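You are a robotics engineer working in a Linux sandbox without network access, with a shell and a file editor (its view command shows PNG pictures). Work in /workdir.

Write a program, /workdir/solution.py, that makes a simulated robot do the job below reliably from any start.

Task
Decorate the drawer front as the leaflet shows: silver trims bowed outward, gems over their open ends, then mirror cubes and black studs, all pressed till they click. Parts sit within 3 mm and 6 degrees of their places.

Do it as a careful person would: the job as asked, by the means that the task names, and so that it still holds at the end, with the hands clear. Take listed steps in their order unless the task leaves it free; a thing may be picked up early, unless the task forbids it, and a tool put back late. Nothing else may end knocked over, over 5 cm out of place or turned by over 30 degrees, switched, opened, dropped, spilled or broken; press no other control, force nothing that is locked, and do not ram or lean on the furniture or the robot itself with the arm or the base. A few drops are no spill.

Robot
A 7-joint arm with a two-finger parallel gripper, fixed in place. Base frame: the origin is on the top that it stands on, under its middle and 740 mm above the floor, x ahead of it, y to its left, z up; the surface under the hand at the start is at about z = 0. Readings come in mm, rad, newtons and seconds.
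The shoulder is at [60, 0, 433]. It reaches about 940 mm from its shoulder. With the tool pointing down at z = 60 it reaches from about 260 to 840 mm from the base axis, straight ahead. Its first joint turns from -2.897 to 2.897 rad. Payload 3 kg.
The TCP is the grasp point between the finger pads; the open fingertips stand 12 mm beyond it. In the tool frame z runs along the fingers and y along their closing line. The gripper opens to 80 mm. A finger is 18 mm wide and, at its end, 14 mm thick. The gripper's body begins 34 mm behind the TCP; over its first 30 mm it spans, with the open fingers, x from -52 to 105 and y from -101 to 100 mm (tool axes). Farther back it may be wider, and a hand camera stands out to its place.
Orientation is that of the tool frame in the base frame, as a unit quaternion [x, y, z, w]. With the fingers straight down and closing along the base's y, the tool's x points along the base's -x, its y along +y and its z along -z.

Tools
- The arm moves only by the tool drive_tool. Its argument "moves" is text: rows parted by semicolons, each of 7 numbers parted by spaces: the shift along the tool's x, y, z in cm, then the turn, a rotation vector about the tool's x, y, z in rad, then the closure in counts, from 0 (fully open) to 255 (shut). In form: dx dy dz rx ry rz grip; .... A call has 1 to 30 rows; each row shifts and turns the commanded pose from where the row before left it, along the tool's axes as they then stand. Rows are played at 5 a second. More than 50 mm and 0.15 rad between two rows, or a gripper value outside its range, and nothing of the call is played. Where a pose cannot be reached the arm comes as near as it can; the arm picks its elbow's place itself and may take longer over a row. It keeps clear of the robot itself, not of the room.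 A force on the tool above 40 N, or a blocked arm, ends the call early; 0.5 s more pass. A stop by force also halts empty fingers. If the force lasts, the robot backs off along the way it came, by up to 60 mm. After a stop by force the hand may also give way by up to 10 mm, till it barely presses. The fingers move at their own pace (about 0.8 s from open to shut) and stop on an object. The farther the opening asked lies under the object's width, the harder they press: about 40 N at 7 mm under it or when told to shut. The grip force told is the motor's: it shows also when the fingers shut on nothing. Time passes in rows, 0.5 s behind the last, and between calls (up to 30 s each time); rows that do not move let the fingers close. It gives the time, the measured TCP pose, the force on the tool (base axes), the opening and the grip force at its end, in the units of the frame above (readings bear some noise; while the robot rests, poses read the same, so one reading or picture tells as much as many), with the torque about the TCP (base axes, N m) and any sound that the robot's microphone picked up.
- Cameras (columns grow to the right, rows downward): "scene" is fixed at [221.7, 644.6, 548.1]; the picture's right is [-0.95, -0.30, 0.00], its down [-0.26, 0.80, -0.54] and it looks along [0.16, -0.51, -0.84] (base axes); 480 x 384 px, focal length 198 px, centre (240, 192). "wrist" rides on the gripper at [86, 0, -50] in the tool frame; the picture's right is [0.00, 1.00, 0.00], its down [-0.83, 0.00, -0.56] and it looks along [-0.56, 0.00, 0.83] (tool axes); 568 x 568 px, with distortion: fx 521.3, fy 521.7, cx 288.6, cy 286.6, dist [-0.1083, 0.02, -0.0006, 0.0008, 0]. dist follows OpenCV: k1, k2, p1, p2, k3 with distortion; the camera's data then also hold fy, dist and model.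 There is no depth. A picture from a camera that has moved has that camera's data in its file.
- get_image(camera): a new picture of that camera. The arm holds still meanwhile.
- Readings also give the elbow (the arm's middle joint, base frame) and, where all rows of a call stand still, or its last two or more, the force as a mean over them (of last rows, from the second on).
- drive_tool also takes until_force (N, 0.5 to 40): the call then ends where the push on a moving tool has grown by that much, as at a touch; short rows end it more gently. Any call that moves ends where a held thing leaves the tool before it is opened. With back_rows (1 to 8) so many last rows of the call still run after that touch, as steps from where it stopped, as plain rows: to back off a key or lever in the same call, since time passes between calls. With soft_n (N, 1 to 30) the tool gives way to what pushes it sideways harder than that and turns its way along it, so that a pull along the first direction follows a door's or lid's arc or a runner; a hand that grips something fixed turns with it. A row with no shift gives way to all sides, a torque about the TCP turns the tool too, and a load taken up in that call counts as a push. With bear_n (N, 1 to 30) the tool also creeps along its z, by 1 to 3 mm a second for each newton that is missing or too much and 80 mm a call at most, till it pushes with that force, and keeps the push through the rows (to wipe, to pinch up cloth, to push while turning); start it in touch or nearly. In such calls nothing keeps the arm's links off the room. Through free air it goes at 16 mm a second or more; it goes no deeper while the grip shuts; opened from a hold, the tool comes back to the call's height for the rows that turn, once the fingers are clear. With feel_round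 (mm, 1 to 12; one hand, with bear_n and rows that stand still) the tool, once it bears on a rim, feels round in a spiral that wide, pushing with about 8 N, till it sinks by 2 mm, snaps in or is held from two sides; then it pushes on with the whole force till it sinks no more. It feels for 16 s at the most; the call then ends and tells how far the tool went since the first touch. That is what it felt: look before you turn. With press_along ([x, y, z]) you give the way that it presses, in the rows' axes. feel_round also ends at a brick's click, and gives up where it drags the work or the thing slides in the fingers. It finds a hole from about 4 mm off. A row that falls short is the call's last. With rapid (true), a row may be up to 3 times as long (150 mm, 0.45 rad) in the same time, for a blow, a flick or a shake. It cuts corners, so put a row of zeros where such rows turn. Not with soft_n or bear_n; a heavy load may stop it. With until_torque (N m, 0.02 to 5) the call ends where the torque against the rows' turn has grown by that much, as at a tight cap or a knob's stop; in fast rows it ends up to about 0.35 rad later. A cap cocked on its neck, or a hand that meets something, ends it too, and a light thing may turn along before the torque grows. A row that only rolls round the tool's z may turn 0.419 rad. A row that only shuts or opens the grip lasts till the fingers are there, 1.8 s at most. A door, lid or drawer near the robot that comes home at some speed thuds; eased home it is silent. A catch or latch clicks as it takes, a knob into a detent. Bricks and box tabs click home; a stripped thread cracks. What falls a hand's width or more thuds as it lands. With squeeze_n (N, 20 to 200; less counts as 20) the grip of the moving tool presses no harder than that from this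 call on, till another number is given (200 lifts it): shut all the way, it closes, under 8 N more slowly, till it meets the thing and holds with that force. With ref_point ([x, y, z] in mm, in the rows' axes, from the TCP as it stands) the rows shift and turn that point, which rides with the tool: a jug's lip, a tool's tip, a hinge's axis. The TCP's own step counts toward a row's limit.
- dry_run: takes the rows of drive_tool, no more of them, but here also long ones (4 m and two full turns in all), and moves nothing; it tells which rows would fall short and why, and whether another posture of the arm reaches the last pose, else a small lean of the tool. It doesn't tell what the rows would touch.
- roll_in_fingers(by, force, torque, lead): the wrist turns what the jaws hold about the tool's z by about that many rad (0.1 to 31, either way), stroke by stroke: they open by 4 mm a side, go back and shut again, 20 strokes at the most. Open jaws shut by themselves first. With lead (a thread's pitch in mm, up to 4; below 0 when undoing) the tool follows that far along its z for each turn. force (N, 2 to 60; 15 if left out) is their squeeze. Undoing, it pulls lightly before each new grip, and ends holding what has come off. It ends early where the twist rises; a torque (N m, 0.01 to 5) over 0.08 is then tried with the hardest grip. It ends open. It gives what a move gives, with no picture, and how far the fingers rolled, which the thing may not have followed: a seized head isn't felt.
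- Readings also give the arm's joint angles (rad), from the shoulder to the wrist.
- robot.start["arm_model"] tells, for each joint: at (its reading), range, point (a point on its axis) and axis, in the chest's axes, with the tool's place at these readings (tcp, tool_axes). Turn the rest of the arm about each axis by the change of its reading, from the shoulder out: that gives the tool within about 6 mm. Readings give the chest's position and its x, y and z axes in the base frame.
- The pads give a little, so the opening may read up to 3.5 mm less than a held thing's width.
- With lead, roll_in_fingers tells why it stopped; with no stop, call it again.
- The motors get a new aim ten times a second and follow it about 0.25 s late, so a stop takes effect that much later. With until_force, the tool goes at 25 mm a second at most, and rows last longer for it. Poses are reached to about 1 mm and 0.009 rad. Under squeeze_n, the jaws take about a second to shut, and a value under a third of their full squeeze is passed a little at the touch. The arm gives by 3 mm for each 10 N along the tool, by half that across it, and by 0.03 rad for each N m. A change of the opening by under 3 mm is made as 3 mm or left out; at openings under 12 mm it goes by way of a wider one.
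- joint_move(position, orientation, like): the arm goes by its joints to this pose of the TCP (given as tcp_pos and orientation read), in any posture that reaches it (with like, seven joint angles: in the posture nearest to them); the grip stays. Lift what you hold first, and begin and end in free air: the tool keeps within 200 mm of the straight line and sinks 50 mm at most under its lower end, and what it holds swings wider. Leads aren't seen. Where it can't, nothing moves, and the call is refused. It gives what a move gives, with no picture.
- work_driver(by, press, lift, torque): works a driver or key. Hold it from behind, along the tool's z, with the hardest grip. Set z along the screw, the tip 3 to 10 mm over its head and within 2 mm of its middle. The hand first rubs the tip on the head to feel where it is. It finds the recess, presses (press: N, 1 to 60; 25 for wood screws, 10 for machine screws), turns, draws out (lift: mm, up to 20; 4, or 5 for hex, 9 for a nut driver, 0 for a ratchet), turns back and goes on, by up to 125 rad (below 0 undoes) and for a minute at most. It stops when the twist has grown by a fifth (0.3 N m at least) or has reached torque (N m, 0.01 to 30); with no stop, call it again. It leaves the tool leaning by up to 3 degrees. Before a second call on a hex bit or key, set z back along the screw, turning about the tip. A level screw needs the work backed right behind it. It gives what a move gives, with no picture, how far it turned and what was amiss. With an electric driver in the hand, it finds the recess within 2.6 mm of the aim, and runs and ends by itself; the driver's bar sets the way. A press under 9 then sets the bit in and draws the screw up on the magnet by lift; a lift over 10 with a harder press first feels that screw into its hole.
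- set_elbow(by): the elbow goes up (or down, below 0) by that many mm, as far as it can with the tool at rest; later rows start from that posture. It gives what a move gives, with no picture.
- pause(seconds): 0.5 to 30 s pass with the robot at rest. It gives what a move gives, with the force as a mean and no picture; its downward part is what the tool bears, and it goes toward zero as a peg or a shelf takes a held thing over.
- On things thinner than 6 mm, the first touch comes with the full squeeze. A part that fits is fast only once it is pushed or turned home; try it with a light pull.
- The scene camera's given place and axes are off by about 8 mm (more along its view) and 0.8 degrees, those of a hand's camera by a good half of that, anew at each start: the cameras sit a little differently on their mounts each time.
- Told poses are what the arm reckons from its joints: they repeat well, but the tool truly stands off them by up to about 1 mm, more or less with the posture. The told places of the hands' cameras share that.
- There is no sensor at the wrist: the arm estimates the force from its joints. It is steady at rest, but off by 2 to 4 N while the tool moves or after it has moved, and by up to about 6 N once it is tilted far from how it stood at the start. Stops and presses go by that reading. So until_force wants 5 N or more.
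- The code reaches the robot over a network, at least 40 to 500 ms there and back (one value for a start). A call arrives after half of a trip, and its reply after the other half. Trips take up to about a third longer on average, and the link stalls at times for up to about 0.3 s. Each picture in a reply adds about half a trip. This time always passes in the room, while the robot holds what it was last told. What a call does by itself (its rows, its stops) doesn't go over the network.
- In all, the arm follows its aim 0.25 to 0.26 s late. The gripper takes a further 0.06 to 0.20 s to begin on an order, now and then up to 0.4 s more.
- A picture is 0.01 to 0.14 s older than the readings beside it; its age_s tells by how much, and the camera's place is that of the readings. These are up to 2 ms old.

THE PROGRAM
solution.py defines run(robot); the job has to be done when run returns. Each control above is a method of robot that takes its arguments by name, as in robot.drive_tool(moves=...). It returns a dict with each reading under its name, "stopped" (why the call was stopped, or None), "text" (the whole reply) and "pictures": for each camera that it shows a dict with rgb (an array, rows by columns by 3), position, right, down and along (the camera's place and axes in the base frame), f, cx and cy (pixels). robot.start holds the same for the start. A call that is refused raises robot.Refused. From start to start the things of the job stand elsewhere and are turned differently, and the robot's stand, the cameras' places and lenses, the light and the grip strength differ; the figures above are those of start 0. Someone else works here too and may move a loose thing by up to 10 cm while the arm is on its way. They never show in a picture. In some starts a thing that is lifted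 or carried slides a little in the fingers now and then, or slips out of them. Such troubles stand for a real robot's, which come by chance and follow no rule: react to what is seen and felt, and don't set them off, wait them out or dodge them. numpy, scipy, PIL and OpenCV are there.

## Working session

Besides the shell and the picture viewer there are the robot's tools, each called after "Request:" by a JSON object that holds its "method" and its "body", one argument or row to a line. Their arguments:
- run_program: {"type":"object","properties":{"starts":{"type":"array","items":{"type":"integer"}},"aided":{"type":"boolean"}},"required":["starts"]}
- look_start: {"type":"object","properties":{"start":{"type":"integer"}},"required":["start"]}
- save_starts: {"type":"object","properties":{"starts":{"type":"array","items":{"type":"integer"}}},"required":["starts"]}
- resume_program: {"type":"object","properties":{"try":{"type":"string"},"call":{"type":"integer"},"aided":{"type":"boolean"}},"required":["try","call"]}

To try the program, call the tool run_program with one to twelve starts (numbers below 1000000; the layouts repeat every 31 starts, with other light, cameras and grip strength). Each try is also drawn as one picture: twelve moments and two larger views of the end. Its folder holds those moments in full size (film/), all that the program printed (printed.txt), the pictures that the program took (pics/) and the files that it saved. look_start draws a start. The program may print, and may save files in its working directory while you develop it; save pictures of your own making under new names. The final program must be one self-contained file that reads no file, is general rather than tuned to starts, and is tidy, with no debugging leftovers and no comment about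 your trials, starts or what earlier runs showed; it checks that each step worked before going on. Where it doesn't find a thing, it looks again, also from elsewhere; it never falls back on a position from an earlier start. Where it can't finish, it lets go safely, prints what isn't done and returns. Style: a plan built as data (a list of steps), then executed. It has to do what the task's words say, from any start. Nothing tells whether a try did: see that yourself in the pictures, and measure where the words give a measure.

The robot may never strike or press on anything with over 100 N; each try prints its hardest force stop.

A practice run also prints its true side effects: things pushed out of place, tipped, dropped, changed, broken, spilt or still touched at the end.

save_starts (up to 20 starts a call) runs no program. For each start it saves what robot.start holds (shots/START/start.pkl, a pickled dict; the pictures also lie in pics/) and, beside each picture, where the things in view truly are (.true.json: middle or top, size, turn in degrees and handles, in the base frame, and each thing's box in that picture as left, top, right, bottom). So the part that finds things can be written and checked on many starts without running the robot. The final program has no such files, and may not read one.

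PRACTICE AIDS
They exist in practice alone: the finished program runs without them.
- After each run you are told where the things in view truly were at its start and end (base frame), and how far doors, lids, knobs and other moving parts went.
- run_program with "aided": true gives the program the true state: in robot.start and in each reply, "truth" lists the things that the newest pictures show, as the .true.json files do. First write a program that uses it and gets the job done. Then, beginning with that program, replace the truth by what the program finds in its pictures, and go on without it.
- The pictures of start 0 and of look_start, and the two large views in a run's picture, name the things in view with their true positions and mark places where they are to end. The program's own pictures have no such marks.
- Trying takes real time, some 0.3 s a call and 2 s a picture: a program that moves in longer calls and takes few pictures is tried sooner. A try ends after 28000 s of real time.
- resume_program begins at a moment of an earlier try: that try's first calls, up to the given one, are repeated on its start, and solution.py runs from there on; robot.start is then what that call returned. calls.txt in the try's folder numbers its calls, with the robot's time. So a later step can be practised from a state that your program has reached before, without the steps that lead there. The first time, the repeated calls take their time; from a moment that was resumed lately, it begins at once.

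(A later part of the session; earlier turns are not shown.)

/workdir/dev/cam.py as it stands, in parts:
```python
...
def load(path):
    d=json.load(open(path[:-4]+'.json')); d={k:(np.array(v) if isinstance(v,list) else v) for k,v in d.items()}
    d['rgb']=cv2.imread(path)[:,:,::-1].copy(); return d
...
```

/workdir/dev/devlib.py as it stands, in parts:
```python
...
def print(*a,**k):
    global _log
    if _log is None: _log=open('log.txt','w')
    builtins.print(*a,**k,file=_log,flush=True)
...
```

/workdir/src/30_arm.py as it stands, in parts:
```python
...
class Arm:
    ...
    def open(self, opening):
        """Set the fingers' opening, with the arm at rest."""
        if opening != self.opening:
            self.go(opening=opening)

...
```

```bash
cd /workdir; cat src/30_arm.py src/40_vision.py
```

```text
# ---------------------------------------------------------------- moving the arm

OPEN, SHUT = 80.0, 0.0


class Arm:
    """The robot's controls, in terms of poses."""

    def __init__(self, robot, world):
        self.robot, self.world = robot, world
        self.reply = robot.start
        self.aim, self.opening = self.pose, OPEN
        self.load = np.zeros((0, 3))
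        self.clicks = 0

    @property
    def pose(self):
        frame = pose(*self.reply["tcp_pos"])
        frame[:3, :3] = Rotation.from_quat(self.reply["orientation"]).as_matrix()
        return frame

    @property
    def joints(self):
        return np.array(self.reply["joint angles"], float)

    @property
    def force(self):
        return np.array(self.reply["ft_force"], float)

    @property
    def width(self):
        return self.reply["grip_width"]

    def call(self, control, **arguments):
        """Use a control, keep its readings and count the clicks that are heard."""
        reply = getattr(self.robot, control)(**arguments)
        if "tcp_pos" in reply:
            self.reply = reply
        self.clicks += any(line.startswith("heard") and ("snap" in line or "click" in line)
                           for line in reply["text"].splitlines())
        return reply

    def go(self, goal=None, step=40.0, opening=None, still=0, **options):
        """Move in a straight line, so many mm a row, then stand for some rows. False if stopped."""
        goal = self.aim if goal is None else goal
        self.opening = self.opening if opening is None else opening
        shift = goal[:3, 3] - self.aim[:3, 3]
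        turn = Rotation.from_matrix(self.aim[:3, :3].T @ goal[:3, :3]).as_rotvec()
        count = int(np.ceil(max(np.linalg.norm(shift) / step, np.linalg.norm(turn) / 0.12) - 1e-6))
        rows = []
        for i in range(count):
            axes = self.aim[:3, :3] @ Rotation.from_rotvec(turn * i / count).as_matrix()
            rows.append([*(shift @ axes / count / 10), *(turn / count)])
        rows += [[0] * 6] * (still if count else max(still, 1))
        grip = int(round(255 * (1 - np.clip(self.opening, SHUT, OPEN) / OPEN)))
        lines = [" ".join(f"{value:.5f}" for value in row) + f" {grip}" for row in rows]
        for first in range(0, len(lines), 30):
            if self.call("drive_tool", moves=";".join(lines[first:first + 30]), **options)["stopped"]:
                self.aim = self.pose
                return False
        self.aim = goal
        return True

    def open(self, opening):
        """Set the fingers' opening, with the arm at rest."""
        if opening != self.opening:
            self.go(opening=opening)

    def settle(self):
        """Make up for how far the arm stands off its aim."""
        aim = self.aim
        miss = aim[:3, 3] - self.pose[:3, 3]
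        if 0.35 < np.linalg.norm(miss[:2]) < 3:
            self.go(shifted(aim, miss * (1, 1, 0)))
            self.aim = aim

    def travel(self, goal, onward=None):
        """Go through free air to the goal, in a posture that also suits the onward pose."""
        relief = self.world.relief()
        joints, cost = self.world.postures(goal)
        if onward is not None:
            others, other_cost = self.world.postures(onward)
            jumps = abs(joints[:, None] - others).max(-1)
            cost = cost + (other_cost + 4 * jumps).min(1, initial=100)
        cost = cost + 0.02 * ((joints - self.joints) ** 2).sum(1)
        for _ in range(6):
            if not np.isfinite(cost).any():
                break
            end = joints[cost.argmin()]
            cost[abs(joints - end).max(1) < 0.25] = np.inf
            for route in self.routes(end, relief):
                try:
                    for via in route[:-1]:
                        self.swing(Body(via[None]).frames[0], via)
                    self.swing(goal, end)
                    return
                except self.robot.Refused as refusal:
                    note("REFUSED", refusal, self.joints, route)
                    continue
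        raise Trouble("the arm finds no way to where it has to go")

    def swing(self, goal, joints):
        self.call("joint_move", position=goal[:3, 3].tolist(), like=joints.tolist(),
                  orientation=Rotation.from_matrix(goal[:3, :3]).as_quat().tolist())
        self.aim = self.pose if self.reply["stopped"] else goal
        if self.reply["stopped"]:
            raise Trouble(f"the arm was stopped on its way: {self.reply['stopped']}")

    def routes(self, end, relief):
        """Lists of postures that lead to the end: low and direct, else by way of raised postures."""
        def hub(joints):
            x, y = Body(joints[None]).frames[0, :2, 3] - SHOULDER[:2]
            return np.array([np.arctan2(y, x), -0.1, 0, 2.3, 0, 0.95, joints[6]])

        for raised in (False, True):
            stops = [self.joints, hub(self.joints), hub(end), end] if raised else [self.joints, end]
            legs = [self.route(a, b, relief, 3) for a, b in zip(stops, stops[1:])]
            if all(legs):
                yield sum(legs, [])

    def route(self, start, end, relief, depth):
        """Postures that lead from start to end; a way that is not clear is split in the middle."""
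        if self.clear(start, end, relief):
            return [end]
        middle = (start + end) / 2
        frames = Body(np.array([start, middle, end])).frames
        level = max(frames[1, 2, 3], frames[[0, 2], 2, 3].mean())
        for rise in (8, 50, 140) if depth else ():
            via = shifted(frames[1], UP * (level + rise - frames[1, 2, 3]))
            joints, strain = self.world.postures(via)
            if len(joints):
                via = joints[(((joints - middle) ** 2).sum(1) + 0.1 * strain).argmin()]
                if abs(via - middle).max() < 0.8 and self.clear(via, via, relief):
                    first = self.route(start, via, relief, depth - 1)
                    second = first and self.route(via, end, relief, depth - 1)
                    if second:
                        return first + second
        return None

    def clear(self, start, end, relief):
        """Whether the arm and its load stay clear while the joints turn evenly from start to end."""
        body = Body(np.linspace(start, end, 3 + int(abs(end - start).max() / 0.04)))
        points = np.vstack([lattice([-10, 10], [-55, -30, 0, 30, 55], [12]), PALM_POINTS[::2], self.load])
        points = points @ body.frames[:, :3, :3].transpose(0, 2, 1) + body.frames[:, None, :3, 3]
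        spare = np.stack([body.own_room() - 6, self.world.room(body) + 2, relief.gap(points, 12).min(1) - 12])
        if (spare < np.minimum(0, spare[:, :1] - 1)).any() or (spare[:, -1] < -6).any():
            return False
        tcp = body.frames[:, :3, 3]
        astray = np.linalg.norm(tcp - np.linspace(tcp[0], tcp[-1], len(tcp)), axis=1).max()
        return astray < 150 and tcp[:, 2].min() > tcp[[0, -1], 2].min() - 35

    def view_poses(self, point, distance, yaws, leans):
        """Hand poses from which the camera looks at the point, the handiest first."""
        relief, found = self.world.relief(), []
        for rank, lean in enumerate(leans):
            for yaw in yaws:
                frame = hand_pose((0, 0, 0), yaw, lean)
                eye = point - frame[:3, :3] @ CAMERA_AXIS * distance
                frame[:3, 3] = eye - frame[:3, :3] @ CAMERA_PLACE
                joints, strain = self.world.postures(frame)
                if len(joints) and relief.gap(np.linspace(point + 40 * UP, eye, 20), 8).min() > 0:
                    cost = strain + 0.03 * ((joints - self.joints) ** 2).sum(1)
                    found.append((cost.min() + 0.5 * rank, frame))
            if any(cost < 0.5 * rank + 0.8 for cost, _ in found):
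                break
        return [frame for _, frame in sorted(found, key=lambda entry: entry[0])]

    def aim_camera(self, point, distance, yaws=range(0, 360, 20), leans=(34, 46, 22, 58, 10, 0)):
        for frame in self.view_poses(np.asarray(point, float), distance, yaws, leans)[:4]:
            try:
                self.travel(frame)
                return True
            except Trouble:
                if self.reply["stopped"]:
                    raise
        return False


# ---------------------------------------------------------------- seeing the drawer

class Picture:
    """A picture with its camera's data. `mount` corrects the camera's told place."""

    def __init__(self, data, mount=np.eye(4)):
        self.rgb, self.mount = np.asarray(data["rgb"], np.float32), mount
        self.told = np.eye(4)
        self.told[:3] = np.stack([data[key] for key in ("right", "down", "along", "position")], 1)
        self.focal = np.array([data["f"], data.get("fy", data["f"])])
        self.centre = np.array([data["cx"], data["cy"]])
        self.distortion = data.get("dist", np.zeros(5))

    def eye(self):
        return (self.told @ self.mount)[:3, 3]

    def pixels(self, points, mount=None):
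        """Where points appear; those far out of view are put outside the picture."""
        seen = local(self.told @ (self.mount if mount is None else mount), points)
        x, y = np.moveaxis(seen[..., :2] / np.maximum(seen[..., 2:], 1), -1, 0)
        k1, k2, p1, p2 = self.distortion[:4]
        r2 = x * x + y * y
        radial = 1 + k1 * r2 + k2 * r2 * r2
        bent = np.stack([x * radial + 2 * p1 * x * y + p2 * (r2 + 2 * x * x),
                         y * radial + 2 * p2 * x * y + p1 * (r2 + 2 * y * y)], -1)
        return np.where(seen[..., 2:] > 1, bent * self.focal + self.centre, -1e4)

    def shows(self, pixels):
        """Whether pixels lie in the picture, clear of the corners that the open fingers hide."""
        u, v = np.moveaxis(pixels / self.rgb.shape[1::-1], -1, 0)
        return (abs(u - 0.5) < 0.495) & (abs(v - 0.5) < 0.495) & ((v < 0.75) | (abs(u - 0.5) < 0.27))

    def from_above(self, frame, xs, ys):
        """The picture redrawn on a grid in the frame's level plane, and which cells it shows."""
        x, y = np.meshgrid(xs, ys)
        pixels = self.pixels(placed(frame, np.stack([x, y, 0 * x], -1))).astype(np.float32)
        image = cv2.remap(self.rgb, pixels, None, cv2.INTER_LINEAR, borderMode=cv2.BORDER_REPLICATE)
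        return image, self.shows(pixels)


def within(x, y, box, margin=0):
    return (x > box[0] - margin) & (x < box[1] + margin) & (y > box[2] - margin) & (y < box[3] + margin)


def find_board(pictures):
    """The drawer's rough pose, from the green around it, or None."""
    step = 6
    xs, ys = np.arange(-500, 1300, step), np.arange(-1000, 1300, step)
    votes, views = 0, 0
    for picture in pictures:
        image, shown = picture.from_above(pose(z=BOARD_TOP + 4), xs, ys)
        red, green, blue = np.moveaxis(image, -1, 0)
        votes = votes + shown * np.where((green > 1.02 * red + 1) & (green > 1.04 * blue + 1), 1.0, -0.4)
        views = views + shown
    evidence = (votes / np.maximum(views, 1)).astype(np.float32)
    span = np.arange(-540, 541, step)
    grid = np.stack([*np.meshgrid(span, span), np.zeros((len(span),) * 2)], -1)

    def match(yaw):
        x, y, _ = np.moveaxis(local(pose(yaw=yaw), grid), -1, 0)
        felt = within(x, y, BOARD, -6) & ~within(x, y, DRAWER)
        pattern = np.where(felt, 1, -1.0 * within(x, y, BOARD, 50)) / felt.sum()
        _, score, _, (column, row) = cv2.minMaxLoc(cv2.matchTemplate(evidence, pattern.astype(np.float32), cv2.TM_CCORR))
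        return score, yaw, xs[column] - span[0], ys[row] - span[0]

    rough = max(map(match, range(0, 360, 4)))[1]
    score, yaw, x, y = max(map(match, rough + np.arange(-3, 3.1, 0.5)))
    find_board.score = score
    return pose(x, y, 0, yaw) if score > 0.45 else None


def woodiness(picture):
    """High where the picture is orange, near zero where it is white, grey or black."""
    brightness = picture.rgb.sum(-1)
    white = np.median(picture.rgb[brightness >= np.percentile(brightness, 75)], 0)
    red, _, blue = np.moveaxis(picture.rgb / white, -1, 0)
    return cv2.GaussianBlur(red - blue, (0, 0), 0.7)


def peg_offset(picture, wood, pegs, reach):
    """How many pixels from their expected places the pegs appear."""
    pattern = np.zeros(wood.shape, np.float32)
    for peg in pegs:
        cv2.fillConvexPoly(pattern, cv2.convexHull(picture.pixels(peg).round().astype(np.int32)), 1)
    pattern -= cv2.GaussianBlur(pattern, (0, 0), 8)
    scores = cv2.matchTemplate(np.pad(wood, reach), pattern, cv2.TM_CCORR)
    return np.array(cv2.minMaxLoc(scores)[3]) - reach


def outline_edges(picture, image, solid, reach, offset=0, least=0.02):
    """Points on a convex solid's outline, their outward normals and where the image drops there."""
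    corners = picture.pixels(solid) + offset
    first = cv2.convexHull(corners.astype(np.float32), returnPoints=False)[:, 0]
    second = np.roll(first, -1)
    sides = corners[second] - corners[first]
    lengths = np.linalg.norm(sides, axis=1)
    ends = np.r_[0, np.cumsum(lengths)]
    walk = np.arange(0, ends[-1], 3.0)
    side = np.searchsorted(ends, walk, "right") - 1
    share = ((walk - ends[side]) / lengths[side])[:, None]
    points = solid[first[side]] * (1 - share) + solid[second[side]] * share
    expected = corners[first[side]] + share * sides[side]
    normals = sides[side][:, ::-1] * [1, -1] / lengths[side, None]
    normals *= np.sign(dot(normals, expected - corners.mean(0)))[:, None]
    steps = np.arange(-reach, reach + 0.1, 0.5)
    probes = expected[:, None] + steps[:, None] * normals[:, None]
    drop = -2 * np.gradient(ndimage.map_coordinates(image, [probes[..., 1], probes[..., 0]], order=1), axis=1)
    best = np.clip(drop.argmax(1), 1, len(steps) - 2)
    before, peak, after = (drop[np.arange(len(best)), best + i] for i in (-1, 0, 1))
    fine = steps[best] + 0.5 * np.clip((before - after) / (2 * (before - 2 * peak + after) - 1e-9), -1, 1)
    return tuple(values[peak > least] for values in (points, normals, expected + fine[:, None] * normals))


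def small_motion(values):
    """A pose from a shift in mm and a rotation vector in hundredths of a rad."""
    motion = pose(*values[:3])
    motion[:3, :3] = Rotation.from_rotvec(np.asarray(values[3:]) / 100).as_matrix()
    return motion


def calibrate(pictures, drawer):
    """The drawer's pose and the camera's mount that best explain the pegs' outlines, or None."""
    woods = [woodiness(picture) for picture in pictures]
    values = np.zeros(9)

    def unpack(values):
        return drawer @ pose(values[0], values[1], 0, values[2]), small_motion(values[3:])

    for reach in (5, 5, 3, 2.5):
        frame, mount = unpack(values)
        edges = []
        for picture, wood in zip(pictures, woods):
            picture.mount = mount
            pegs = [placed(frame, peg) for peg in WOODEN_PEGS]
            pegs = [peg for peg in pegs if picture.shows(picture.pixels(peg)).all()]
            offset = peg_offset(picture, wood, pegs, 50) if reach > 3 else 0
            for peg in pegs:
                points, normals, seen = outline_edges(picture, wood, peg, reach, offset)
                edges.append((picture, local(frame, points), normals, seen))

        def misses(values):
            frame, mount = unpack(values)
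            return np.concatenate([dot(picture.pixels(placed(frame, points), mount) - seen, normals)
                                   for picture, points, normals, seen in edges] + [0.3 * values])

        if sum(len(points) for _, points, _, _ in edges) < 60 * len(pictures):
            return None
        fit = optimize.least_squares(misses, values, loss="soft_l1", f_scale=0.7, max_nfev=20)
        values = fit.x
    calibrate.info = values, np.median(abs(fit.fun)), len(fit.fun)
    return unpack(values) if np.median(abs(fit.fun)) < 1.0 else None
```

```bash
cd /workdir; cat src/50_parts.py src/60_plan.py
```

```text
# ---------------------------------------------------------------- seeing the loose parts

SILVERY, BLACK = 0, 1


def white_of(pictures, drawer):
    """The colour that the camera gives to the white drawer."""
    colours = []
    for picture in pictures:
        image, shown = picture.from_above(shifted(drawer, SEAT * UP), np.arange(-220, 220, 2), np.arange(-75, 75, 2))
        colours.append(np.median(image[shown], 0))
    white = np.median(colours, 0)
    return (white / white.mean()).astype(np.float32)


def edge_directions(image, floor):
    """Edges as a strength that levels off at 1, times the cosine and sine of twice their direction."""
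    image = image.reshape(*image.shape[:2], -1)
    dy, dx = np.gradient(image, axis=(0, 1))
    strength = (dx * dx + dy * dy).sum(-1) + floor ** 2
    return (dx * dx - dy * dy).sum(-1) / strength, 2 * (dx * dy).sum(-1) / strength


def cues(image, step):
    """For each cell: how silvery it is, how black it is, and its edge directions."""
    logs = cv2.GaussianBlur(np.log(image + 8), (0, 0), 0.7)
    red, green, blue = np.moveaxis(logs, -1, 0)
    plain = np.clip(1.15 - (green - blue + 0.6 * np.maximum(green - red, 0)) / 0.26, 0, 1)
    around = cv2.medianBlur(np.clip(45 * (red + green) / 2, 0, 255).astype(np.uint8), int(25 / step) * 2 + 1) / 45
    black = np.clip((around - (red + green) / 2 - 0.15) / 0.45, 0, 1)
    shades = np.stack([logs.mean(-1), 1.5 * (green - red), 1.5 * (green - blue)], -1)
    return np.stack([plain * (1 - black), black * (0.3 + 0.7 * plain), *edge_directions(shades, 0.075)], -1).astype(np.float32)


@dataclass(frozen=True, eq=False)
class Look:
    """How a part looks from above while it rests in a certain way."""

    kind: Kind
    rest: np.ndarray   # its pose on a level top
    level: float       # the height of its outline
    period: int        # the turn after which it looks the same
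    cue: int
    least: float       # the score from which it counts as seen

    @functools.cache
    def pattern(self, yaw, step, eye=(0, 0, 1e6)):
        """Weights for the cues, which give 1 for a perfect match; the eye is in the frame of its place."""
        solids = [placed(pose(yaw=yaw) @ self.rest, solid) for solid in self.kind.solids]
        if self.cue == SILVERY and self.rest[2, 2] == 1:   # upright sides only mirror what is around them
            solids = [solid[solid[:, 2] > self.level - 2] for solid in solids]
        solids = [(eye + (solid - eye) * (self.level - eye[2]) / (solid[:, 2:] - eye[2]))[:, :2] for solid in solids]
        half, fine = int(self.radius() / step) + int(9 / step), 4
        mask = np.zeros(((2 * half + 1) * fine,) * 2, np.float32)
        for solid in solids:
            corners = ((solid / step + half + 0.5) * fine - 0.5) * 16
            cv2.fillConvexPoly(mask, cv2.convexHull(corners.round().astype(np.int32)), 1, shift=4)
        outside = cv2.distanceTransform(np.uint8(mask == 0), cv2.DIST_L2, 5) * step / fine
        if self.kind is CUBE:
            mask *= cv2.distanceTransform(np.uint8(mask), cv2.DIST_L2, 5) * step / fine < 1.7
        mask, band = (cv2.resize(np.float32(layer), None, fx=1 / fine, fy=1 / fine, interpolation=cv2.INTER_AREA)
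                      for layer in (mask, (outside > 0) & (outside < 4)))
        edges = np.stack(edge_directions(cv2.GaussianBlur(mask, (0, 0), 0.6), 1.0), -1)
        weights = np.zeros((*mask.shape, 4), np.float32)
        weights[..., self.cue] = 0.5 * (mask / mask.sum() - band / band.sum())
        weights[..., 2:] = 0.5 * edges / np.linalg.norm(edges, axis=-1).sum()
        return weights

    def radius(self):
        return np.linalg.norm(placed(self.rest, np.vstack(self.kind.solids))[:, :2], axis=1).max()


def lying(kind, tilt, roll):
    """The pose of a part that has fallen over toward its x, centred and resting on the top."""
    rest = pose(pitch=tilt) @ pose(yaw=roll) @ pose(z=-kind.height / 2)
    return shifted(rest, -UP * placed(rest, np.vstack(kind.solids))[:, 2].min())


LOOKS = [Look(TRIM, pose(), 24, 360, SILVERY, 0.42), Look(GEM, pose(), 25.5, 120, SILVERY, 0.45),
         Look(CUBE, pose(), 24.5, 90, SILVERY, 0.48), Look(STUD, pose(), 10, 1, BLACK, 0.45),
         Look(GEM, lying(GEM, 84, -90), 16, 360, SILVERY, 0.38), Look(GEM, lying(GEM, 71, 90), 19, 360, SILVERY, 0.38)]


@dataclass(eq=False)
class Sighting:
    score: float
    look: Look
    place: np.ndarray   # level, on the top that the part rests on

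    def part(self):
        return Part(self.look.kind, self.place @ self.look.rest)


def support(drawer, point):
    """The height of the top under this point."""
    x, y, _ = local(drawer, point)
    return SEAT if within(x, y, DRAWER) else BOARD_TOP if within(x, y, BOARD) else 0.0


def in_view(picture, drawer, xs, ys, height):
    """The picture from above in the drawer's frame, and the cells in which loose parts can show."""
    frame = shifted(drawer, height * UP)
    image, shown = picture.from_above(frame, xs, ys)
    x, y = np.meshgrid(xs, ys)
    cells, eye = placed(frame, np.stack([x, y, 0 * x], -1)), picture.eye()
    plate = (*ROBOT_PLATE[[0, -1], 0], *ROBOT_PLATE[[0, -1], 1])
    for level in ROBOT_PLATE[[0, -1], 2]:
        crossing = cells + (eye - cells) * (level - height) / (eye[2] - height)
        shown &= ~within(crossing[..., 0], crossing[..., 1], plate, 6)
    return image, shown & ~within(x, y, DRAWER, 4) & (y < 215)


def sight(picture, white, drawer, box, looks, floor=BOARD_TOP):
    """The parts that a picture shows with their middles in this box of the drawer's frame, best first."""
    step, found = 1.25, []
    for look in looks:
        half = len(look.pattern(0, step)) // 2
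        xs, ys = (np.arange(low - half * step, high + half * step, step) for low, high in (box[:2], box[2:]))
        image, shown = in_view(picture, drawer, xs, ys, floor + look.level)
        field = cues(image / white, step) * shown[..., None]
        yaws = range(0, look.period, 4 if look.kind is TRIM else 10)
        scores = np.stack([cv2.matchTemplate(field, look.pattern(yaw, step), cv2.TM_CCORR) for yaw in yaws])
        best = scores.max(0)
        for row, column in np.argwhere((best > look.least) & (best == ndimage.maximum_filter(best, 11))):
            point, eye = placed(drawer, (xs[column + half], ys[row + half], floor + look.level)), picture.eye()
            top = support(drawer, point)
            point += (point - eye) * (top - floor) / (point[2] - eye[2])
            place = pose(*point[:2], top, yaw_of(drawer) + yaws[scores[:, row, column].argmax()])
            found.append(Sighting(best[row, column], look, place))
    return found


def overlap(a, b):
    """Whether two parts would stand in each other."""
    middles = [np.array([solid.mean(0)[:2] for solid in part.solids()]) for part in (a, b)]
    return np.linalg.norm(middles[0][:, None] - middles[1], axis=-1).min() < 17


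def distinct(sightings):
    kept = []
    for sighting in sorted(sightings, key=lambda entry: -entry.score):
        if not any(overlap(sighting.part(), other.part()) for other in kept):
            kept.append(sighting)
    return kept


def sharpen(picture, white, sighting):
    """The same sighting, fitted to a fraction of a millimetre."""
    step, look = 0.4, sighting.look
    pattern = look.pattern(0, step, tuple(local(sighting.place, picture.eye())))
    half = len(pattern) // 2
    span = np.arange(-half - 60, half + 61) * step
    image, shown = picture.from_above(shifted(sighting.place, look.level * UP), span, span)
    field = cues(image / white, step) * shown[..., None]

    def misfit(values):
        warp = cv2.getRotationMatrix2D((half, half), -values[2], 1)
        warp[:, 2] += 60 + values[:2] / step
        window = cv2.warpAffine(field, warp, pattern.shape[:2], flags=cv2.INTER_LINEAR | cv2.WARP_INVERSE_MAP)
        return -float((window * pattern).sum())

    turn = 0 if look.period == 1 else 60 / look.radius()
    simplex = [[-0.5, -0.5, -turn / 2], [1, 0, 0], [0, 1, 0], [0, 0, turn]]
    fit = optimize.minimize(misfit, np.zeros(3), method="Nelder-Mead",
                            options={"initial_simplex": simplex, "xatol": 0.03, "fatol": 1e-4})
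    return Sighting(-fit.fun, look, sighting.place @ pose(*fit.x[:2], 0, fit.x[2]))


# ---------------------------------------------------------------- choosing grasps

LEANS = (0, 10, -10, 20, -20, 30, -26, 40, 50, 60)
HOVER = 62.0


@dataclass(eq=False)
class Transfer:
    part: Part
    grasp: np.ndarray    # the hand's pose when it takes the part
    opening: float       # of the fingers as they come down
    target: np.ndarray   # the part's pose at the end
    cost: float


def tilt_of(frame):
    return np.degrees(np.arccos(np.clip(abs(frame[2, 2]), 0, 1)))


def grasp_poses(part, relief):
    """Ways to take a part with the fingers closing level: (cost, hand pose, opening, rise still allowed)."""
    for point, yaw in part.kind.grasps:
        turned = part.pose @ pose(yaw=yaw + 90)
        if abs(turned[2, 0]) > 0.2:
            continue
        yaw = yaw_of(turned) - 90
        for lean, slide in itertools.product(LEANS, (0, 2.5, -2.5) if part.kind is not TRIM else (0,)):
            frame = hand_pose(placed(part.pose, point) + placed(pose(yaw=yaw), (slide, 0, 0)), yaw, lean)
            for spare in (16, 8):
                rise, most = relief.shortfall(frame, part.kind.width + spare), 4 if part.upright() else 8
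                if rise <= most:
                    cost = 0.15 * abs(slide) + 0.03 * (16 - spare) + 0.05 * rise
                    yield cost, shifted(frame, rise * UP), part.kind.width + spare, most - rise
                    break


def plan_transfer(world, part, targets, steepest):
    """The easiest way to carry a part to one of the targets, (cost, pose), or None."""
    after, options, strains = world.relief(without=part), [], {}
    for cost, grasp, opening, most in grasp_poses(part, world.relief()):
        grip = np.linalg.inv(part.pose) @ grasp
        for extra, target in targets:
            end = target @ grip
            if tilt_of(end) <= steepest and end[2, 2] < 0:
                options.append((cost + extra + (tilt_of(end) / 22) ** 2, grasp, end, opening, most, target))

    def strain(frame):
        key = (*np.round(frame[:3, 3] / 8), *np.round(frame[:3, :3], 2).flat)
        if key not in strains:
            strains[key] = world.strain(frame, shifted(frame, HOVER * UP))
        return strains[key]

    best = None
    for cost, grasp, end, opening, most, target in sorted(options, key=lambda option: option[0]):
        if best and cost >= best.cost:
            break
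        rise = after.shortfall(end, part.kind.width + 7)
        if rise > (most if part.upright() else 0) or not np.isfinite(strain(grasp)):
            continue
        cost += 0.05 * rise + strain(grasp) + strain(end) + 0.002 * abs((yaw_of(end) - yaw_of(grasp) + 180) % 360 - 180)
        if cost < (best.cost if best else np.inf):
            best = Transfer(part, shifted(grasp, rise * UP), opening, target, cost)
    return best


def plan_fitting(world, part, place):
    if not part.upright():
        return None
    return plan_transfer(world, part, [(0, place @ pose(yaw=turn)) for turn in part.kind.turns], 42)


def free_spots(world, part, count=8):
    """Spots on the board with room for the part and the fingers, easy to reach and near it: (cost, point)."""
    spots = placed(world.drawer, lattice(np.arange(-390, 391, 15), np.arange(-75, 166, 15), [BOARD_TOP]))
    spots = spots[world.relief(without=part).gap(spots, 58 if part.kind is TRIM else 38) >= 0]
    reach = np.linalg.norm(spots[:, :2] - SHOULDER[:2], axis=1)
    costs = np.linalg.norm(spots - part.pose[:3, 3], axis=1) / 400 + np.maximum(0, abs(reach - 480) - 130) / 80
    chosen = []
    for index in np.argsort(costs):
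        if all(np.linalg.norm(spots[index] - spot) > 55 for _, spot in chosen):
            chosen.append((costs[index], spots[index]))
    return chosen[:count]


def stood_up(part):
    """The part's pose on a level top: upright, or tipped a little to the side on which it lies now."""
    if part.upright():
        return pose()
    heading = np.degrees(np.arctan2(part.pose[1, 2], part.pose[0, 2]))
    roll = yaw_of(pose(pitch=-np.degrees(np.arccos(part.pose[2, 2]))) @ pose(yaw=-heading) @ part.pose)
    return lying(part.kind, 8, roll)


def resting_places(world, part):
    rest = stood_up(part)
    return [(cost, pose(*spot, yaw) @ rest) for cost, spot in free_spots(world, part) for yaw in range(0, 360, 30)]
```

```bash
cd /workdir; cat src/70_job.py dev/devlib.py build.sh; ls runs; ls runs/013_start7
```

```text
# ---------------------------------------------------------------- the job

@dataclass(frozen=True, eq=False)
class Step:
    name: str
    kind: Kind
    place: np.ndarray           # in the drawer's frame
    aside: tuple = (0, 0, 0)    # how far it keeps off its neighbours until it is just over its peg


def side_name(place):
    x, y = place[:2, 3]
    return " ".join(word for word, used in (("far", y > 0), ("near", y < 0), ("right", x > 0), ("left", x < 0)) if used)


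PLAN = ([Step(f"the {side_name(place)} trim", TRIM, place) for place in TRIM_PLACES]
        + [Step(f"the {side_name(place)} gem", GEM, place, (0, 2.5 * np.sign(place[1, 3]), 0)) for place in GEM_PLACES]
        + [Step(f"the {side_name(place)} cube", CUBE, place, 2.5 * np.sign(place[:3, 3]) * (1, 1, 0))
           for place in INNER_CUBE_PLACES + OUTER_CUBE_PLACES]
        + [Step(f"the {side_name(place)} stud", STUD, place) for place in STUD_PLACES])
SEARCH_AREA = (-540, 540, -190, 195)
ATTEMPTS = 7


class Job:
    def __init__(self, robot):
        self.world = World()
        self.arm = Arm(robot, self.world)
        self.mount, self.white = np.eye(4), np.ones(3, np.float32)
        self.held, self.grip = None, None

    # ---- looking

    def picture(self):
        return Picture(self.arm.call("get_image", camera="wrist")["pictures"]["wrist"], self.mount)

    def view(self, point, distance, **choices):
        """A picture of a point from that far, or None if the camera cannot get there."""
        self.arm.open(OPEN)
        return self.picture() if self.arm.aim_camera(point, distance, **choices) else None

    def find_drawer(self):
        """Find the drawer and correct the hand camera's place; gives the pictures taken from high up."""
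        pictures = [Picture(data) for data in self.arm.reply["pictures"].values()]
        for bearing in (45, 0, 90, -45, 135, -90, None):
            self.world.drawer = find_board(pictures)
            if self.world.drawer is not None:
                overview = [self.view(placed(self.world.drawer, (x, 40, 10)), 390) for x in (-360, -120, 120, 360)]
                overview = [picture for picture in overview if picture]
                pictures += overview
                self.world.drawer = find_board(overview or pictures)
                if self.world.drawer is not None and self.measure_drawer():
                    for picture in overview:
                        picture.mount = self.mount
                    return overview
                self.world.drawer = None
            if bearing is not None:
                picture = self.view(placed(pose(*SHOULDER[:2], 0, bearing), (400, 0, 0)), 520)
                pictures += [picture] if picture else []
        raise Trouble("the drawer front was not found")

    def measure_drawer(self):
        """Look at the pegs from several sides and fit the drawer and the camera to them."""
        pictures = []
        for x in (170, 0, -170):
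            point = placed(self.world.drawer, (x, 0, 30))
            pictures.append(self.view(point, 210))
            turned = yaw_of(self.arm.pose) + 180 + np.arange(90, 271, 20)
            pictures.append(self.view(point, 210, yaws=turned, leans=(5, 15, 25, 50)))
        pictures = [picture for picture in pictures if picture]
        fit = calibrate(pictures, self.world.drawer) if len(pictures) >= 4 else None
        if fit:
            self.world.drawer, self.mount = fit
            self.white = white_of(pictures, self.world.drawer)
        note("calibrated", calibrate.info, self.world.drawer[:2, 3], yaw_of(self.world.drawer), self.white)
        return fit is not None

    def shows_whole(self, picture, part):
        points = np.vstack(part.solids())
        steep = picture.eye() - points.mean(0)
        return picture.shows(picture.pixels(points)).all() and steep[2] > 0.8 * np.linalg.norm(steep)

    def study(self, picture, box=SEARCH_AREA, floor=BOARD_TOP):
        """Bring the list of loose parts up to date with a picture; gives its sightings in the box."""
        drawer = self.world.drawer
        xs, ys = np.arange(box[0], box[1] + 1, 5), np.arange(box[2], box[3] + 1, 5)
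        rows, columns = np.nonzero(in_view(picture, drawer, xs, ys, floor + 20)[1])
        if not len(rows):
            return []
        box = (xs[columns.min()], xs[columns.max()] + 1, ys[rows.min()], ys[rows.max()] + 1)
        sightings = sight(picture, self.white, drawer, box, LOOKS, floor)
        loose = [part for part in self.world.loose
                 if not (within(*local(drawer, part.middle())[:2], box, -6) and self.shows_whole(picture, part))]
        for part in (sighting.part() for sighting in distinct(sightings)):
            others = [other for other in loose if not overlap(part, other)]
            if len(others) == len(loose) or self.shows_whole(picture, part):
                loose = others + [part]
        self.world.loose = loose
        return sightings

    def missing(self):
        """Whether fewer parts of some kind are known than the plan needs."""
        known = [part.kind for part in self.world.loose + self.world.fitted]
        return any(known.count(step.kind) < sum(other.kind is step.kind for other in PLAN) for step in PLAN)

    def search(self, around, pictures=(), distance=380):
        """Look over the table, outward from a point, until no part is missing."""
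        xs, ys = np.arange(*SEARCH_AREA[:2], 5), np.arange(*SEARCH_AREA[2:], 5)
        x, y = np.meshgrid(xs, ys)
        cells = placed(self.world.drawer, np.stack([x, y, 0 * x + BOARD_TOP], -1))
        unseen = Relief([ROBOT_PLATE]).gap(cells, 25) > 0
        unseen &= ~within(x, y, DRAWER, 30)
        nearness = 1 / (1 + (np.linalg.norm(cells - around, axis=-1) / 250) ** 2)
        pictures = list(pictures)
        while pictures or (self.missing() and unseen.sum() > 20):
            if pictures:
                picture = pictures.pop()
            else:
                spot = (ndimage.gaussian_filter(unseen * nearness, 14) * unseen).argmax()
                point = cells.reshape(-1, 3)[spot]
                unseen &= np.linalg.norm(cells - point, axis=-1) > 60
                picture = self.view(point, distance)
            if picture:
                self.study(picture)
                shown = picture.from_above(shifted(self.world.drawer, 30 * UP), xs, ys)[1]
                unseen &= ~ndimage.binary_erosion(shown, iterations=7, border_value=1)
        note("search", [(p.kind.name, local(self.world.drawer, p.pose[:3, 3]).round(), p.upright()) for p in self.world.loose])

    def inspect(self, part):
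        """Look at a part from close above. Gives it with its exact pose, or None if it is not there."""
        drawer = self.world.drawer
        for _ in range(2):
            middle = part.middle()
            picture = self.view(middle, 190)
            self.world.loose = [other for other in self.world.loose if other is not part]
            if picture is None:
                return None
            x, y, _ = local(drawer, middle)
            sightings = self.study(picture, (x - 75, x + 75, y - 75, y + 75), support(drawer, middle))
            near = sorted((entry for entry in sightings if np.linalg.norm((entry.part().middle() - middle)[:2]) < 45
                           and entry.look.kind is part.kind), key=lambda entry: -entry.score)
            near = [sharpen(picture, self.white, entry) for entry in near[:3] if entry.score > near[0].score - 0.1]
            if not near:
                return None
            best = max(near, key=lambda entry: entry.score)
            part = best.part()
            if any(overlap(part, other) and other.kind is not part.kind for other in self.world.loose):
                return None
            self.world.loose = [other for other in self.world.loose if not overlap(part, other)] + [part]
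            note("inspect", part.kind.name, LOOKS.index(best.look), round(best.score, 2), part.pose[:3, 3], round(yaw_of(best.place), 1))
            if np.linalg.norm((part.middle() - middle)[:2]) < 20:
                break
        return part

    # ---- taking and setting down

    def pick(self, transfer):
        """Take a part and lift it."""
        arm, part, grasp = self.arm, transfer.part, transfer.grasp
        note("pick", part.kind.name, "grasp", grasp[:3, 3], "yaw %.0f" % (yaw_of(grasp) + 180), "z", grasp[:3, 2], "open", transfer.opening, "cost %.2f" % transfer.cost)
        arm.open(transfer.opening)
        arm.travel(shifted(grasp, HOVER * UP), onward=grasp)
        if not (arm.go(shifted(grasp, 30 * UP), step=16) and arm.go(grasp, step=3, until_force=9)):
            arm.go(shifted(arm.pose, HOVER * UP), step=16)
            raise Trouble(f"the fingers touched something on the way down to the {part.kind.name}")
        arm.settle()
        arm.open(SHUT)
        brief("shut", arm.reply)
        if abs(arm.width - part.kind.width + 1) > 3.5:
            arm.open(transfer.opening)
            arm.go(shifted(grasp, HOVER * UP), step=16)
            raise Trouble(f"the fingers did not close on the {part.kind.name} as expected")
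        self.held, self.grip = part, np.linalg.inv(arm.pose) @ part.pose
        self.grip[1, 3] = (np.linalg.inv(grasp) @ part.pose)[1, 3]   # the fingers have centred it
        self.world.loose.remove(part)
        arm.load = placed(self.grip, np.vstack(part.kind.solids))
        arm.go(shifted(grasp, HOVER * UP), step=16)
        self.check_hold()

    def check_hold(self):
        if abs(self.arm.width - self.held.kind.width + 1) > 4:
            raise Trouble(f"the {self.held.kind.name} slipped out of the fingers")

    def hand_for(self, target):
        """The hand's pose that puts the held part at the target."""
        return target @ np.linalg.inv(self.grip)

    def let_go(self, rise=HOVER):
        """Open the fingers a little and lift them off; gives the part as it was left."""
        arm, part = self.arm, Part(self.held.kind, self.arm.pose @ self.grip)
        arm.go(arm.pose)
        arm.open(part.kind.width + 7)
        self.held, arm.load = None, arm.load[:0]
        arm.go(shifted(arm.aim, rise * UP), step=12)
        return part

    def set_down(self, target):
        """Stand the held part on the board."""
        arm, end = self.arm, self.hand_for(target)
        note("set down", target[:3, 3], end[:3, 3], end[:3, 2])
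        arm.travel(shifted(end, HOVER * UP), onward=end)
        self.check_hold()
        if arm.go(shifted(end, 22 * UP), step=14) and arm.go(shifted(end, 6 * UP), step=2, until_force=6):
            arm.go(shifted(end, -8 * UP), step=1, until_force=6)
        brief("touch %.1f" % (arm.pose[2, 3] - end[2, 3]), arm.reply)
        part = self.let_go()
        part.pose = pose(*part.pose[:2, 3], BOARD_TOP, yaw_of(part.pose))
        self.world.loose.append(part)

    # ---- fitting

    def press(self, most):
        """Push down, a little at a time, until a click is heard or the push reaches that force."""
        arm, clicks, start = self.arm, self.arm.clicks, self.arm.pose[2, 3]
        for _ in range(14):
            if arm.clicks > clicks or arm.force[2] > most - 3 or arm.pose[2, 3] < start - 16:
                break
            arm.go(shifted(arm.aim, -np.clip((most - arm.force[2]) / 4, 1, 2.5) * UP), step=1.25, still=2)
            brief("  press %.1f" % (arm.pose[2, 3] - self.ref), arm.reply)
        return arm.clicks > clicks

    def insert(self, step, target):
        """Lower the held part over its pegs and press it home. Whether it clicked."""
        arm, home, clicks = self.arm, self.hand_for(target), self.arm.clicks
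        self.ref = home[2, 3]
        aside = self.world.drawer[:3, :3] @ step.aside
        arm.travel(shifted(home, 50 * UP + aside), onward=home)
        self.check_hold()
        self.picture()
        if arm.go(shifted(home, 32 * UP + aside), step=9) and arm.go(shifted(home, 16 * UP + aside), step=2, until_force=8):
            arm.go(shifted(home, 15 * UP), step=1)
            arm.settle()
            brief("over %s" % (arm.pose[:3, 3] - home[:3, 3]), arm.reply)
            arm.go(shifted(home, -2 * UP), step=1, until_force=8)
        brief("down %s" % (arm.pose[:3, 3] - home[:3, 3]), arm.reply)
        self.press(32)
        part = self.let_go()
        self.picture()
        part.pose = target
        self.world.fitted.append(part)
        if arm.clicks == clicks:
            self.press_on_top(part)
        note("RESULT", step.name, "clicked" if arm.clicks > clicks else "NO CLICK")
        return arm.clicks > clicks

    def press_on_top(self, part):
        """Press a part that sits on its pegs with the shut fingertips."""
        arm = self.arm
        top = arm.aim.copy()
        top[:3, 3] = placed(part.pose, (0, 0, part.kind.height))
        top[2, 3] += top[2, 3] - placed(top, finger_points(SHUT))[:, 2].min()
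        self.ref = top[2, 3]
        arm.open(SHUT)
        arm.go(shifted(top, 14 * UP), step=12)
        arm.go(shifted(top, -3 * UP), step=1, until_force=6)
        brief("top %.1f" % (arm.pose[2, 3] - self.ref), arm.reply)
        self.press(36)
        arm.go(shifted(top, 45 * UP), step=12)

    def choose(self, kind, place):
        """The loose part of this kind that is best taken for this place."""
        for distance in (380, 300):
            if not any(part.kind is kind for part in self.world.loose):
                self.search(place[:3, 3], distance=distance)
        parts = sorted((part for part in self.world.loose if part.kind is kind), key=lambda part: apart(part.pose, place))
        if not parts:
            raise Trouble(f"no loose {kind.name} was found")
        return next((part for part in parts if plan_fitting(self.world, part, place)), parts[0])

    def attempt(self, step):
        """One go at a step: fit a part, or bring one to where it can be taken better. Whether it is done."""
        place = self.world.drawer @ step.place
        known = self.choose(step.kind, place)
        part = self.inspect(known)
        if part is None:
            self.search(known.middle())
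            return False
        transfer = plan_fitting(self.world, part, place)
        if transfer:
            self.pick(transfer)
            self.insert(step, transfer.target)
            return True
        transfer = plan_transfer(self.world, part, resting_places(self.world, part), 66)
        if transfer is None:
            raise Trouble(f"the hand finds no way to take the {part.kind.name}")
        self.pick(transfer)
        self.set_down(transfer.target)
        return False

    def carry_out(self, step):
        for _ in range(ATTEMPTS):
            try:
                if self.attempt(step):
                    return
            except Trouble as trouble:
                print(f"{step.name}: {trouble}")
                raise
        raise Trouble(f"{step.name} could not be fitted")


def run(robot):
    job, done = Job(robot), 0
    try:
        job.search(np.zeros(3), job.find_drawer())
        for step in PLAN:
            note("STEP", step.name, job.arm.reply["t"])
            job.carry_out(step)
            done += 1
    except Trouble as trouble:
        print(f"Stopped: {trouble}. Not done: {', '.join(step.name for step in PLAN[done:])}.")

import pickle, time
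np.set_printoptions(precision=2,suppress=True,linewidth=170)
KINDS={'bowed trim':TRIM,'gem plug':GEM,'mirror cube':CUBE,'black gem stud':STUD}
def truth_drawer(tr):
    for t in tr:
        if t['name']=='drawer front': return pose(*t['centre'][:2],0,t['yaw'])
def truth_part(t):
    k=KINDS[t['name']]; off={TRIM:(7.6,0),GEM:(0,2.9)}.get(k,(0,0))
    return Part(k,pose(*t['centre'][:2],t['foot_top_z'][0],t['yaw'])@pose(*off))
def merge_truth(known,tr):
    for t in tr:
        if t['name'] in KINDS and not any(u['name']==t['name'] and np.hypot(*(np.array(u['centre'])-t['centre'])[:2])<8 for u in known): known.append(t)
def brief(tag,r):
    extra=[l for l in r['text'].split('\n') if not l.split(':')[0] in ('t','tcp_pos','orientation','ft_force','torque','grip_width','grasp_force','joint angles','elbow','chest position','chest axes',"joints allow a turn about the tool's z of",'truth')]
    print(tag,'t',r['t'],r['tcp_pos'],'F',r['ft_force'],'T',r['torque'],'w',r['grip_width'],r['grasp_force'],extra)
import builtins
_log=None
def print(*a,**k):
    global _log
    if _log is None: _log=open('log.txt','w')
    builtins.print(*a,**k,file=_log,flush=True)
note=print
#!/bin/bash
cd /workdir; cat src/*.py dev/devlib.py $1 > solution.py; python -c "import solution"
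002_start1
004_start1
005_start24
006_start1
007_start7
008_start7
009_start7
010_start5
011_start5
012_start0
012_start1
012_start10
012_start11
012_start12
012_start2
012_start3
012_start4
012_start6
012_start7
012_start8
012_start9
013_start7
calls.txt
film
film.png
log.txt
pics
printed.txt
solution.py
```

```bash
cd /workdir; ls runs/013_start7/pics | grep png | head -80; cat runs/013_start7/printed.txt | head -40; sed -n 1,90p runs/013_start7/calls.txt | cut -c1-150; ls dev; ls *.png *.md 2>/dev/null
```

```text
000_scene.png
000_wrist.png
002_wrist.png
005_wrist.png
007_wrist.png
010_wrist.png
012_wrist.png
015_wrist.png
017_wrist.png
020_wrist.png
022_wrist.png
025_wrist.png
028_wrist.png
039_wrist.png
057_wrist.png
071_wrist.png
083_wrist.png
098_wrist.png
114_wrist.png
125_wrist.png
138_wrist.png
141_wrist.png
150_wrist.png
166_wrist.png
169_wrist.png
178_wrist.png
191_wrist.png
195_wrist.png
205_wrist.png
216_wrist.png
220_wrist.png
230_wrist.png
242_wrist.png
245_wrist.png
254_wrist.png
265_wrist.png
268_wrist.png
277_wrist.png
290_wrist.png
293_wrist.png
302_wrist.png
313_wrist.png
316_wrist.png
326_wrist.png
337_wrist.png
341_wrist.png
351_wrist.png
364_wrist.png
1 3.2 s joint_move
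2 3.5 s get_image
3 5.9 s joint_move
4 6.2 s get_image
5 8.6 s joint_move
6 8.8 s get_image
7 11.4 s joint_move
8 11.7 s get_image
9 14.0 s joint_move
10 14.3 s get_image
11 16.9 s joint_move
12 17.2 s get_image
13 19.2 s joint_move
14 19.5 s get_image
15 22.3 s joint_move
16 22.6 s get_image
17 25.4 s joint_move
18 25.6 s get_image
19 28.5 s joint_move
20 28.7 s get_image
21 48.0 s joint_move
22 48.2 s get_image
23 51.0 s drive_tool
24 55.5 s joint_move
25 56.7 s drive_tool
26 59.4 s drive_tool
27 60.4 s drive_tool
28 62.3 s drive_tool
29 63.9 s drive_tool
30 65.9 s joint_move
31 66.2 s get_image
32 67.5 s drive_tool
33 69.9 s drive_tool
34 70.9 s drive_tool
35 71.8 s drive_tool
36 76.1 s drive_tool
37 77.7 s drive_tool
38 79.2 s drive_tool
39 80.8 s drive_tool
40 82.3 s drive_tool
41 83.7 s drive_tool
42 84.7 s drive_tool
43 86.3 s drive_tool
44 88.2 s drive_tool
45 88.5 s get_image
46 90.0 s drive_tool
47 91.4 s drive_tool
48 95.4 s drive_tool
49 97.0 s drive_tool
50 98.6 s drive_tool
51 100.2 s drive_tool
52 101.8 s drive_tool
53 103.6 s drive_tool
54 105.2 s drive_tool
55 109.1 s joint_move
56 109.4 s get_image
57 112.2 s drive_tool
58 115.8 s joint_move
59 117.0 s drive_tool
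60 119.8 s drive_tool
61 120.8 s drive_tool
62 122.1 s drive_tool
63 123.7 s drive_tool
64 128.9 s joint_move
65 129.1 s get_image
66 130.5 s drive_tool
67 132.8 s drive_tool
68 133.8 s drive_tool
69 138.0 s drive_tool
70 139.5 s drive_tool
71 141.1 s drive_tool
72 142.7 s drive_tool
73 144.3 s drive_tool
74 145.6 s drive_tool
75 146.6 s drive_tool
76 147.8 s drive_tool
77 149.7 s drive_tool
78 150.0 s get_image
79 151.3 s drive_tool
80 152.7 s drive_tool
81 156.9 s drive_tool
82 158.5 s drive_tool
83 160.0 s drive_tool
84 161.6 s drive_tool
85 163.2 s drive_tool
86 164.7 s drive_tool
87 166.3 s drive_tool
88 167.7 s drive_tool
89 169.4 s drive_tool
90 171.6 s drive_tool
a.png
b.png
base.py
c.png
cal7.npy
cal_0.pkl
cal_1.pkl
cal_10.pkl
cal_11.pkl
cal_12.pkl
cal_2.pkl
cal_3.pkl
cal_4.pkl
cal_5.pkl
cal_6.pkl
cal_7.pkl
cal_8.pkl
cal_9.pkl
cam.py
core0.py
data.py
devlib.py
exp.py
fit0.py
kin.py
lib.py
mont.py
rect0.py
sheet.py
sheet0.png
sheet1.png
sheet2.png
t_cal.py
t_cal2.py
t_col.py
t_det.py
t_fine.py
wsheet0.png
wsheet1.png
wsheet2.png
```

```bash
cd /workdir; python dev/mont.py dev/a.png 3 0.9 0 runs/013_start7/pics/{039,057,083,098,138,169}_wrist.png; cat dev/mont.py; python - <<'E'
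import json
d=json.load(open('/workdir/shots/7/pics/000_wrist.true.json')) if __import__('os').path.exists('/workdir/shots/7/pics/000_wrist.true.json') else None
print(json.dumps(d)[:3000])
E
```

```text
import sys,cv2,numpy as np
# usage: mont.py out cols scale rot files...
out,cols,sc,rot=sys.argv[1],int(sys.argv[2]),float(sys.argv[3]),int(sys.argv[4])
ims=[]
for f in sys.argv[5:]:
    im=cv2.imread(f)
    if rot: im=im[::-1,::-1].copy()
    im=cv2.resize(im,None,fx=sc,fy=sc,interpolation=cv2.INTER_CUBIC if sc>1 else cv2.INTER_AREA)
    cv2.putText(im,f.split('/')[-1][:-4],(4,16),0,0.5,(0,0,255),1)
    ims.append(im)
h=max(i.shape[0] for i in ims);w=max(i.shape[1] for i in ims)
ims=[cv2.copyMakeBorder(i,0,h-i.shape[0],0,w-i.shape[1],0) for i in ims]
while len(ims)%cols: ims.append(np.zeros_like(ims[0]))
cv2.imwrite(out,np.vstack([np.hstack(ims[i:i+cols]) for i in range(0,len(ims),cols)]))
{"time_s": 0.0, "things": [{"name": "bowed trim", "centre": [234.0, 595.0, 22.0], "size": [42.0, 100.0, 24.0], "yaw": -94.0, "tilt": 0, "foot_top_z": [10.0, 34.0], "box": [546, 50, 588, 181]}, {"name": "bowed trim", "centre": [236.0, -5.0, 22.0], "size": [42.0, 100.0, 24.0], "yaw": -86.0, "tilt": 0, "foot_top_z": [10.0, 34.0]}, {"name": "gem plug", "centre": [394.0, 296.0, 25.0], "size": [40.0, 38.0, 31.0], "yaw": -140.0, "tilt": 0, "foot_top_z": [10.0, 41.0], "box": [168, 273, 215, 322]}, {"name": "gem plug", "centre": [335.0, 715.0, 25.0], "size": [40.0, 38.0, 31.0], "yaw": -2.0, "tilt": 0, "foot_top_z": [10.0, 41.0]}, {"name": "gem plug", "centre": [398.0, -9.0, 25.0], "size": [40.0, 38.0, 31.0], "yaw": -146.0, "tilt": 0, "foot_top_z": [10.0, 41.0]}, {"name": "gem plug", "centre": [371.0, -112.0, 25.0], "size": [40.0, 38.0, 31.0], "yaw": -111.0, "tilt": 0, "foot_top_z": [10.0, 41.0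]}, {"name": "mirror cube", "centre": [416.0, 529.0, 22.0], "size": [24.0, 24.0, 24.0], "yaw": 152.0, "tilt": 0, "foot_top_z": [10.0, 35.0], "box": [438, 289, 482, 333]}, {"name": "mirror cube", "centre": [414.0, 357.0, 22.0], "size": [24.0, 24.0, 24.0], "yaw": 43.0, "tilt": 0, "foot_top_z": [10.0, 35.0], "box": [248, 287, 287, 333]}, {"name": "mirror cube", "centre": [429.0, 162.0, 22.0], "size": [24.0, 24.0, 24.0], "yaw": 140.0, "tilt": 0, "foot_top_z": [10.0, 35.0], "box": [36, 300, 80, 345]}, {"name": "mirror cube", "centre": [410.0, 105.0, 22.0], "size": [24.0, 24.0, 24.0], "yaw": -83.0, "tilt": 0, "foot_top_z": [10.0, 35.0], "box": [-11, 286, 16, 325]}, {"name": "black gem stud", "centre": [251.0, 664.0, 19.0], "size": [20.0, 20.0, 18.0], "yaw": 39.0, "tilt": 0, "foot_top_z": [10.0, 28.0]}, {"name": "drawer front", "centre": [260.0, 295.0, 24.0], "size": [450.0, 161.0, 28.0], "yaw": -90.0, "tilt": 0, "foot_top_z": [10.0, 38.0], "box": [-11, 23, 511, 239]}, {"name": "green project board", "centre": [305.0, 295.0, 13.0], "size": [870.0, 330.0, 26.0], "yaw": -90.0, "tilt": 0, "foot_top_z": [0.0, 26.0], "box": [-10, -5, 588, 356]}, {"name": "leaflet", "centre": [577.0, 295.0, 133.0], "size": [420.0, 193.0, 265.0], "yaw": -90.0, "tilt": 0, "foot_top_z": [0.0, 265.0], "box": [-10, 356, 446, 584]}]}
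```

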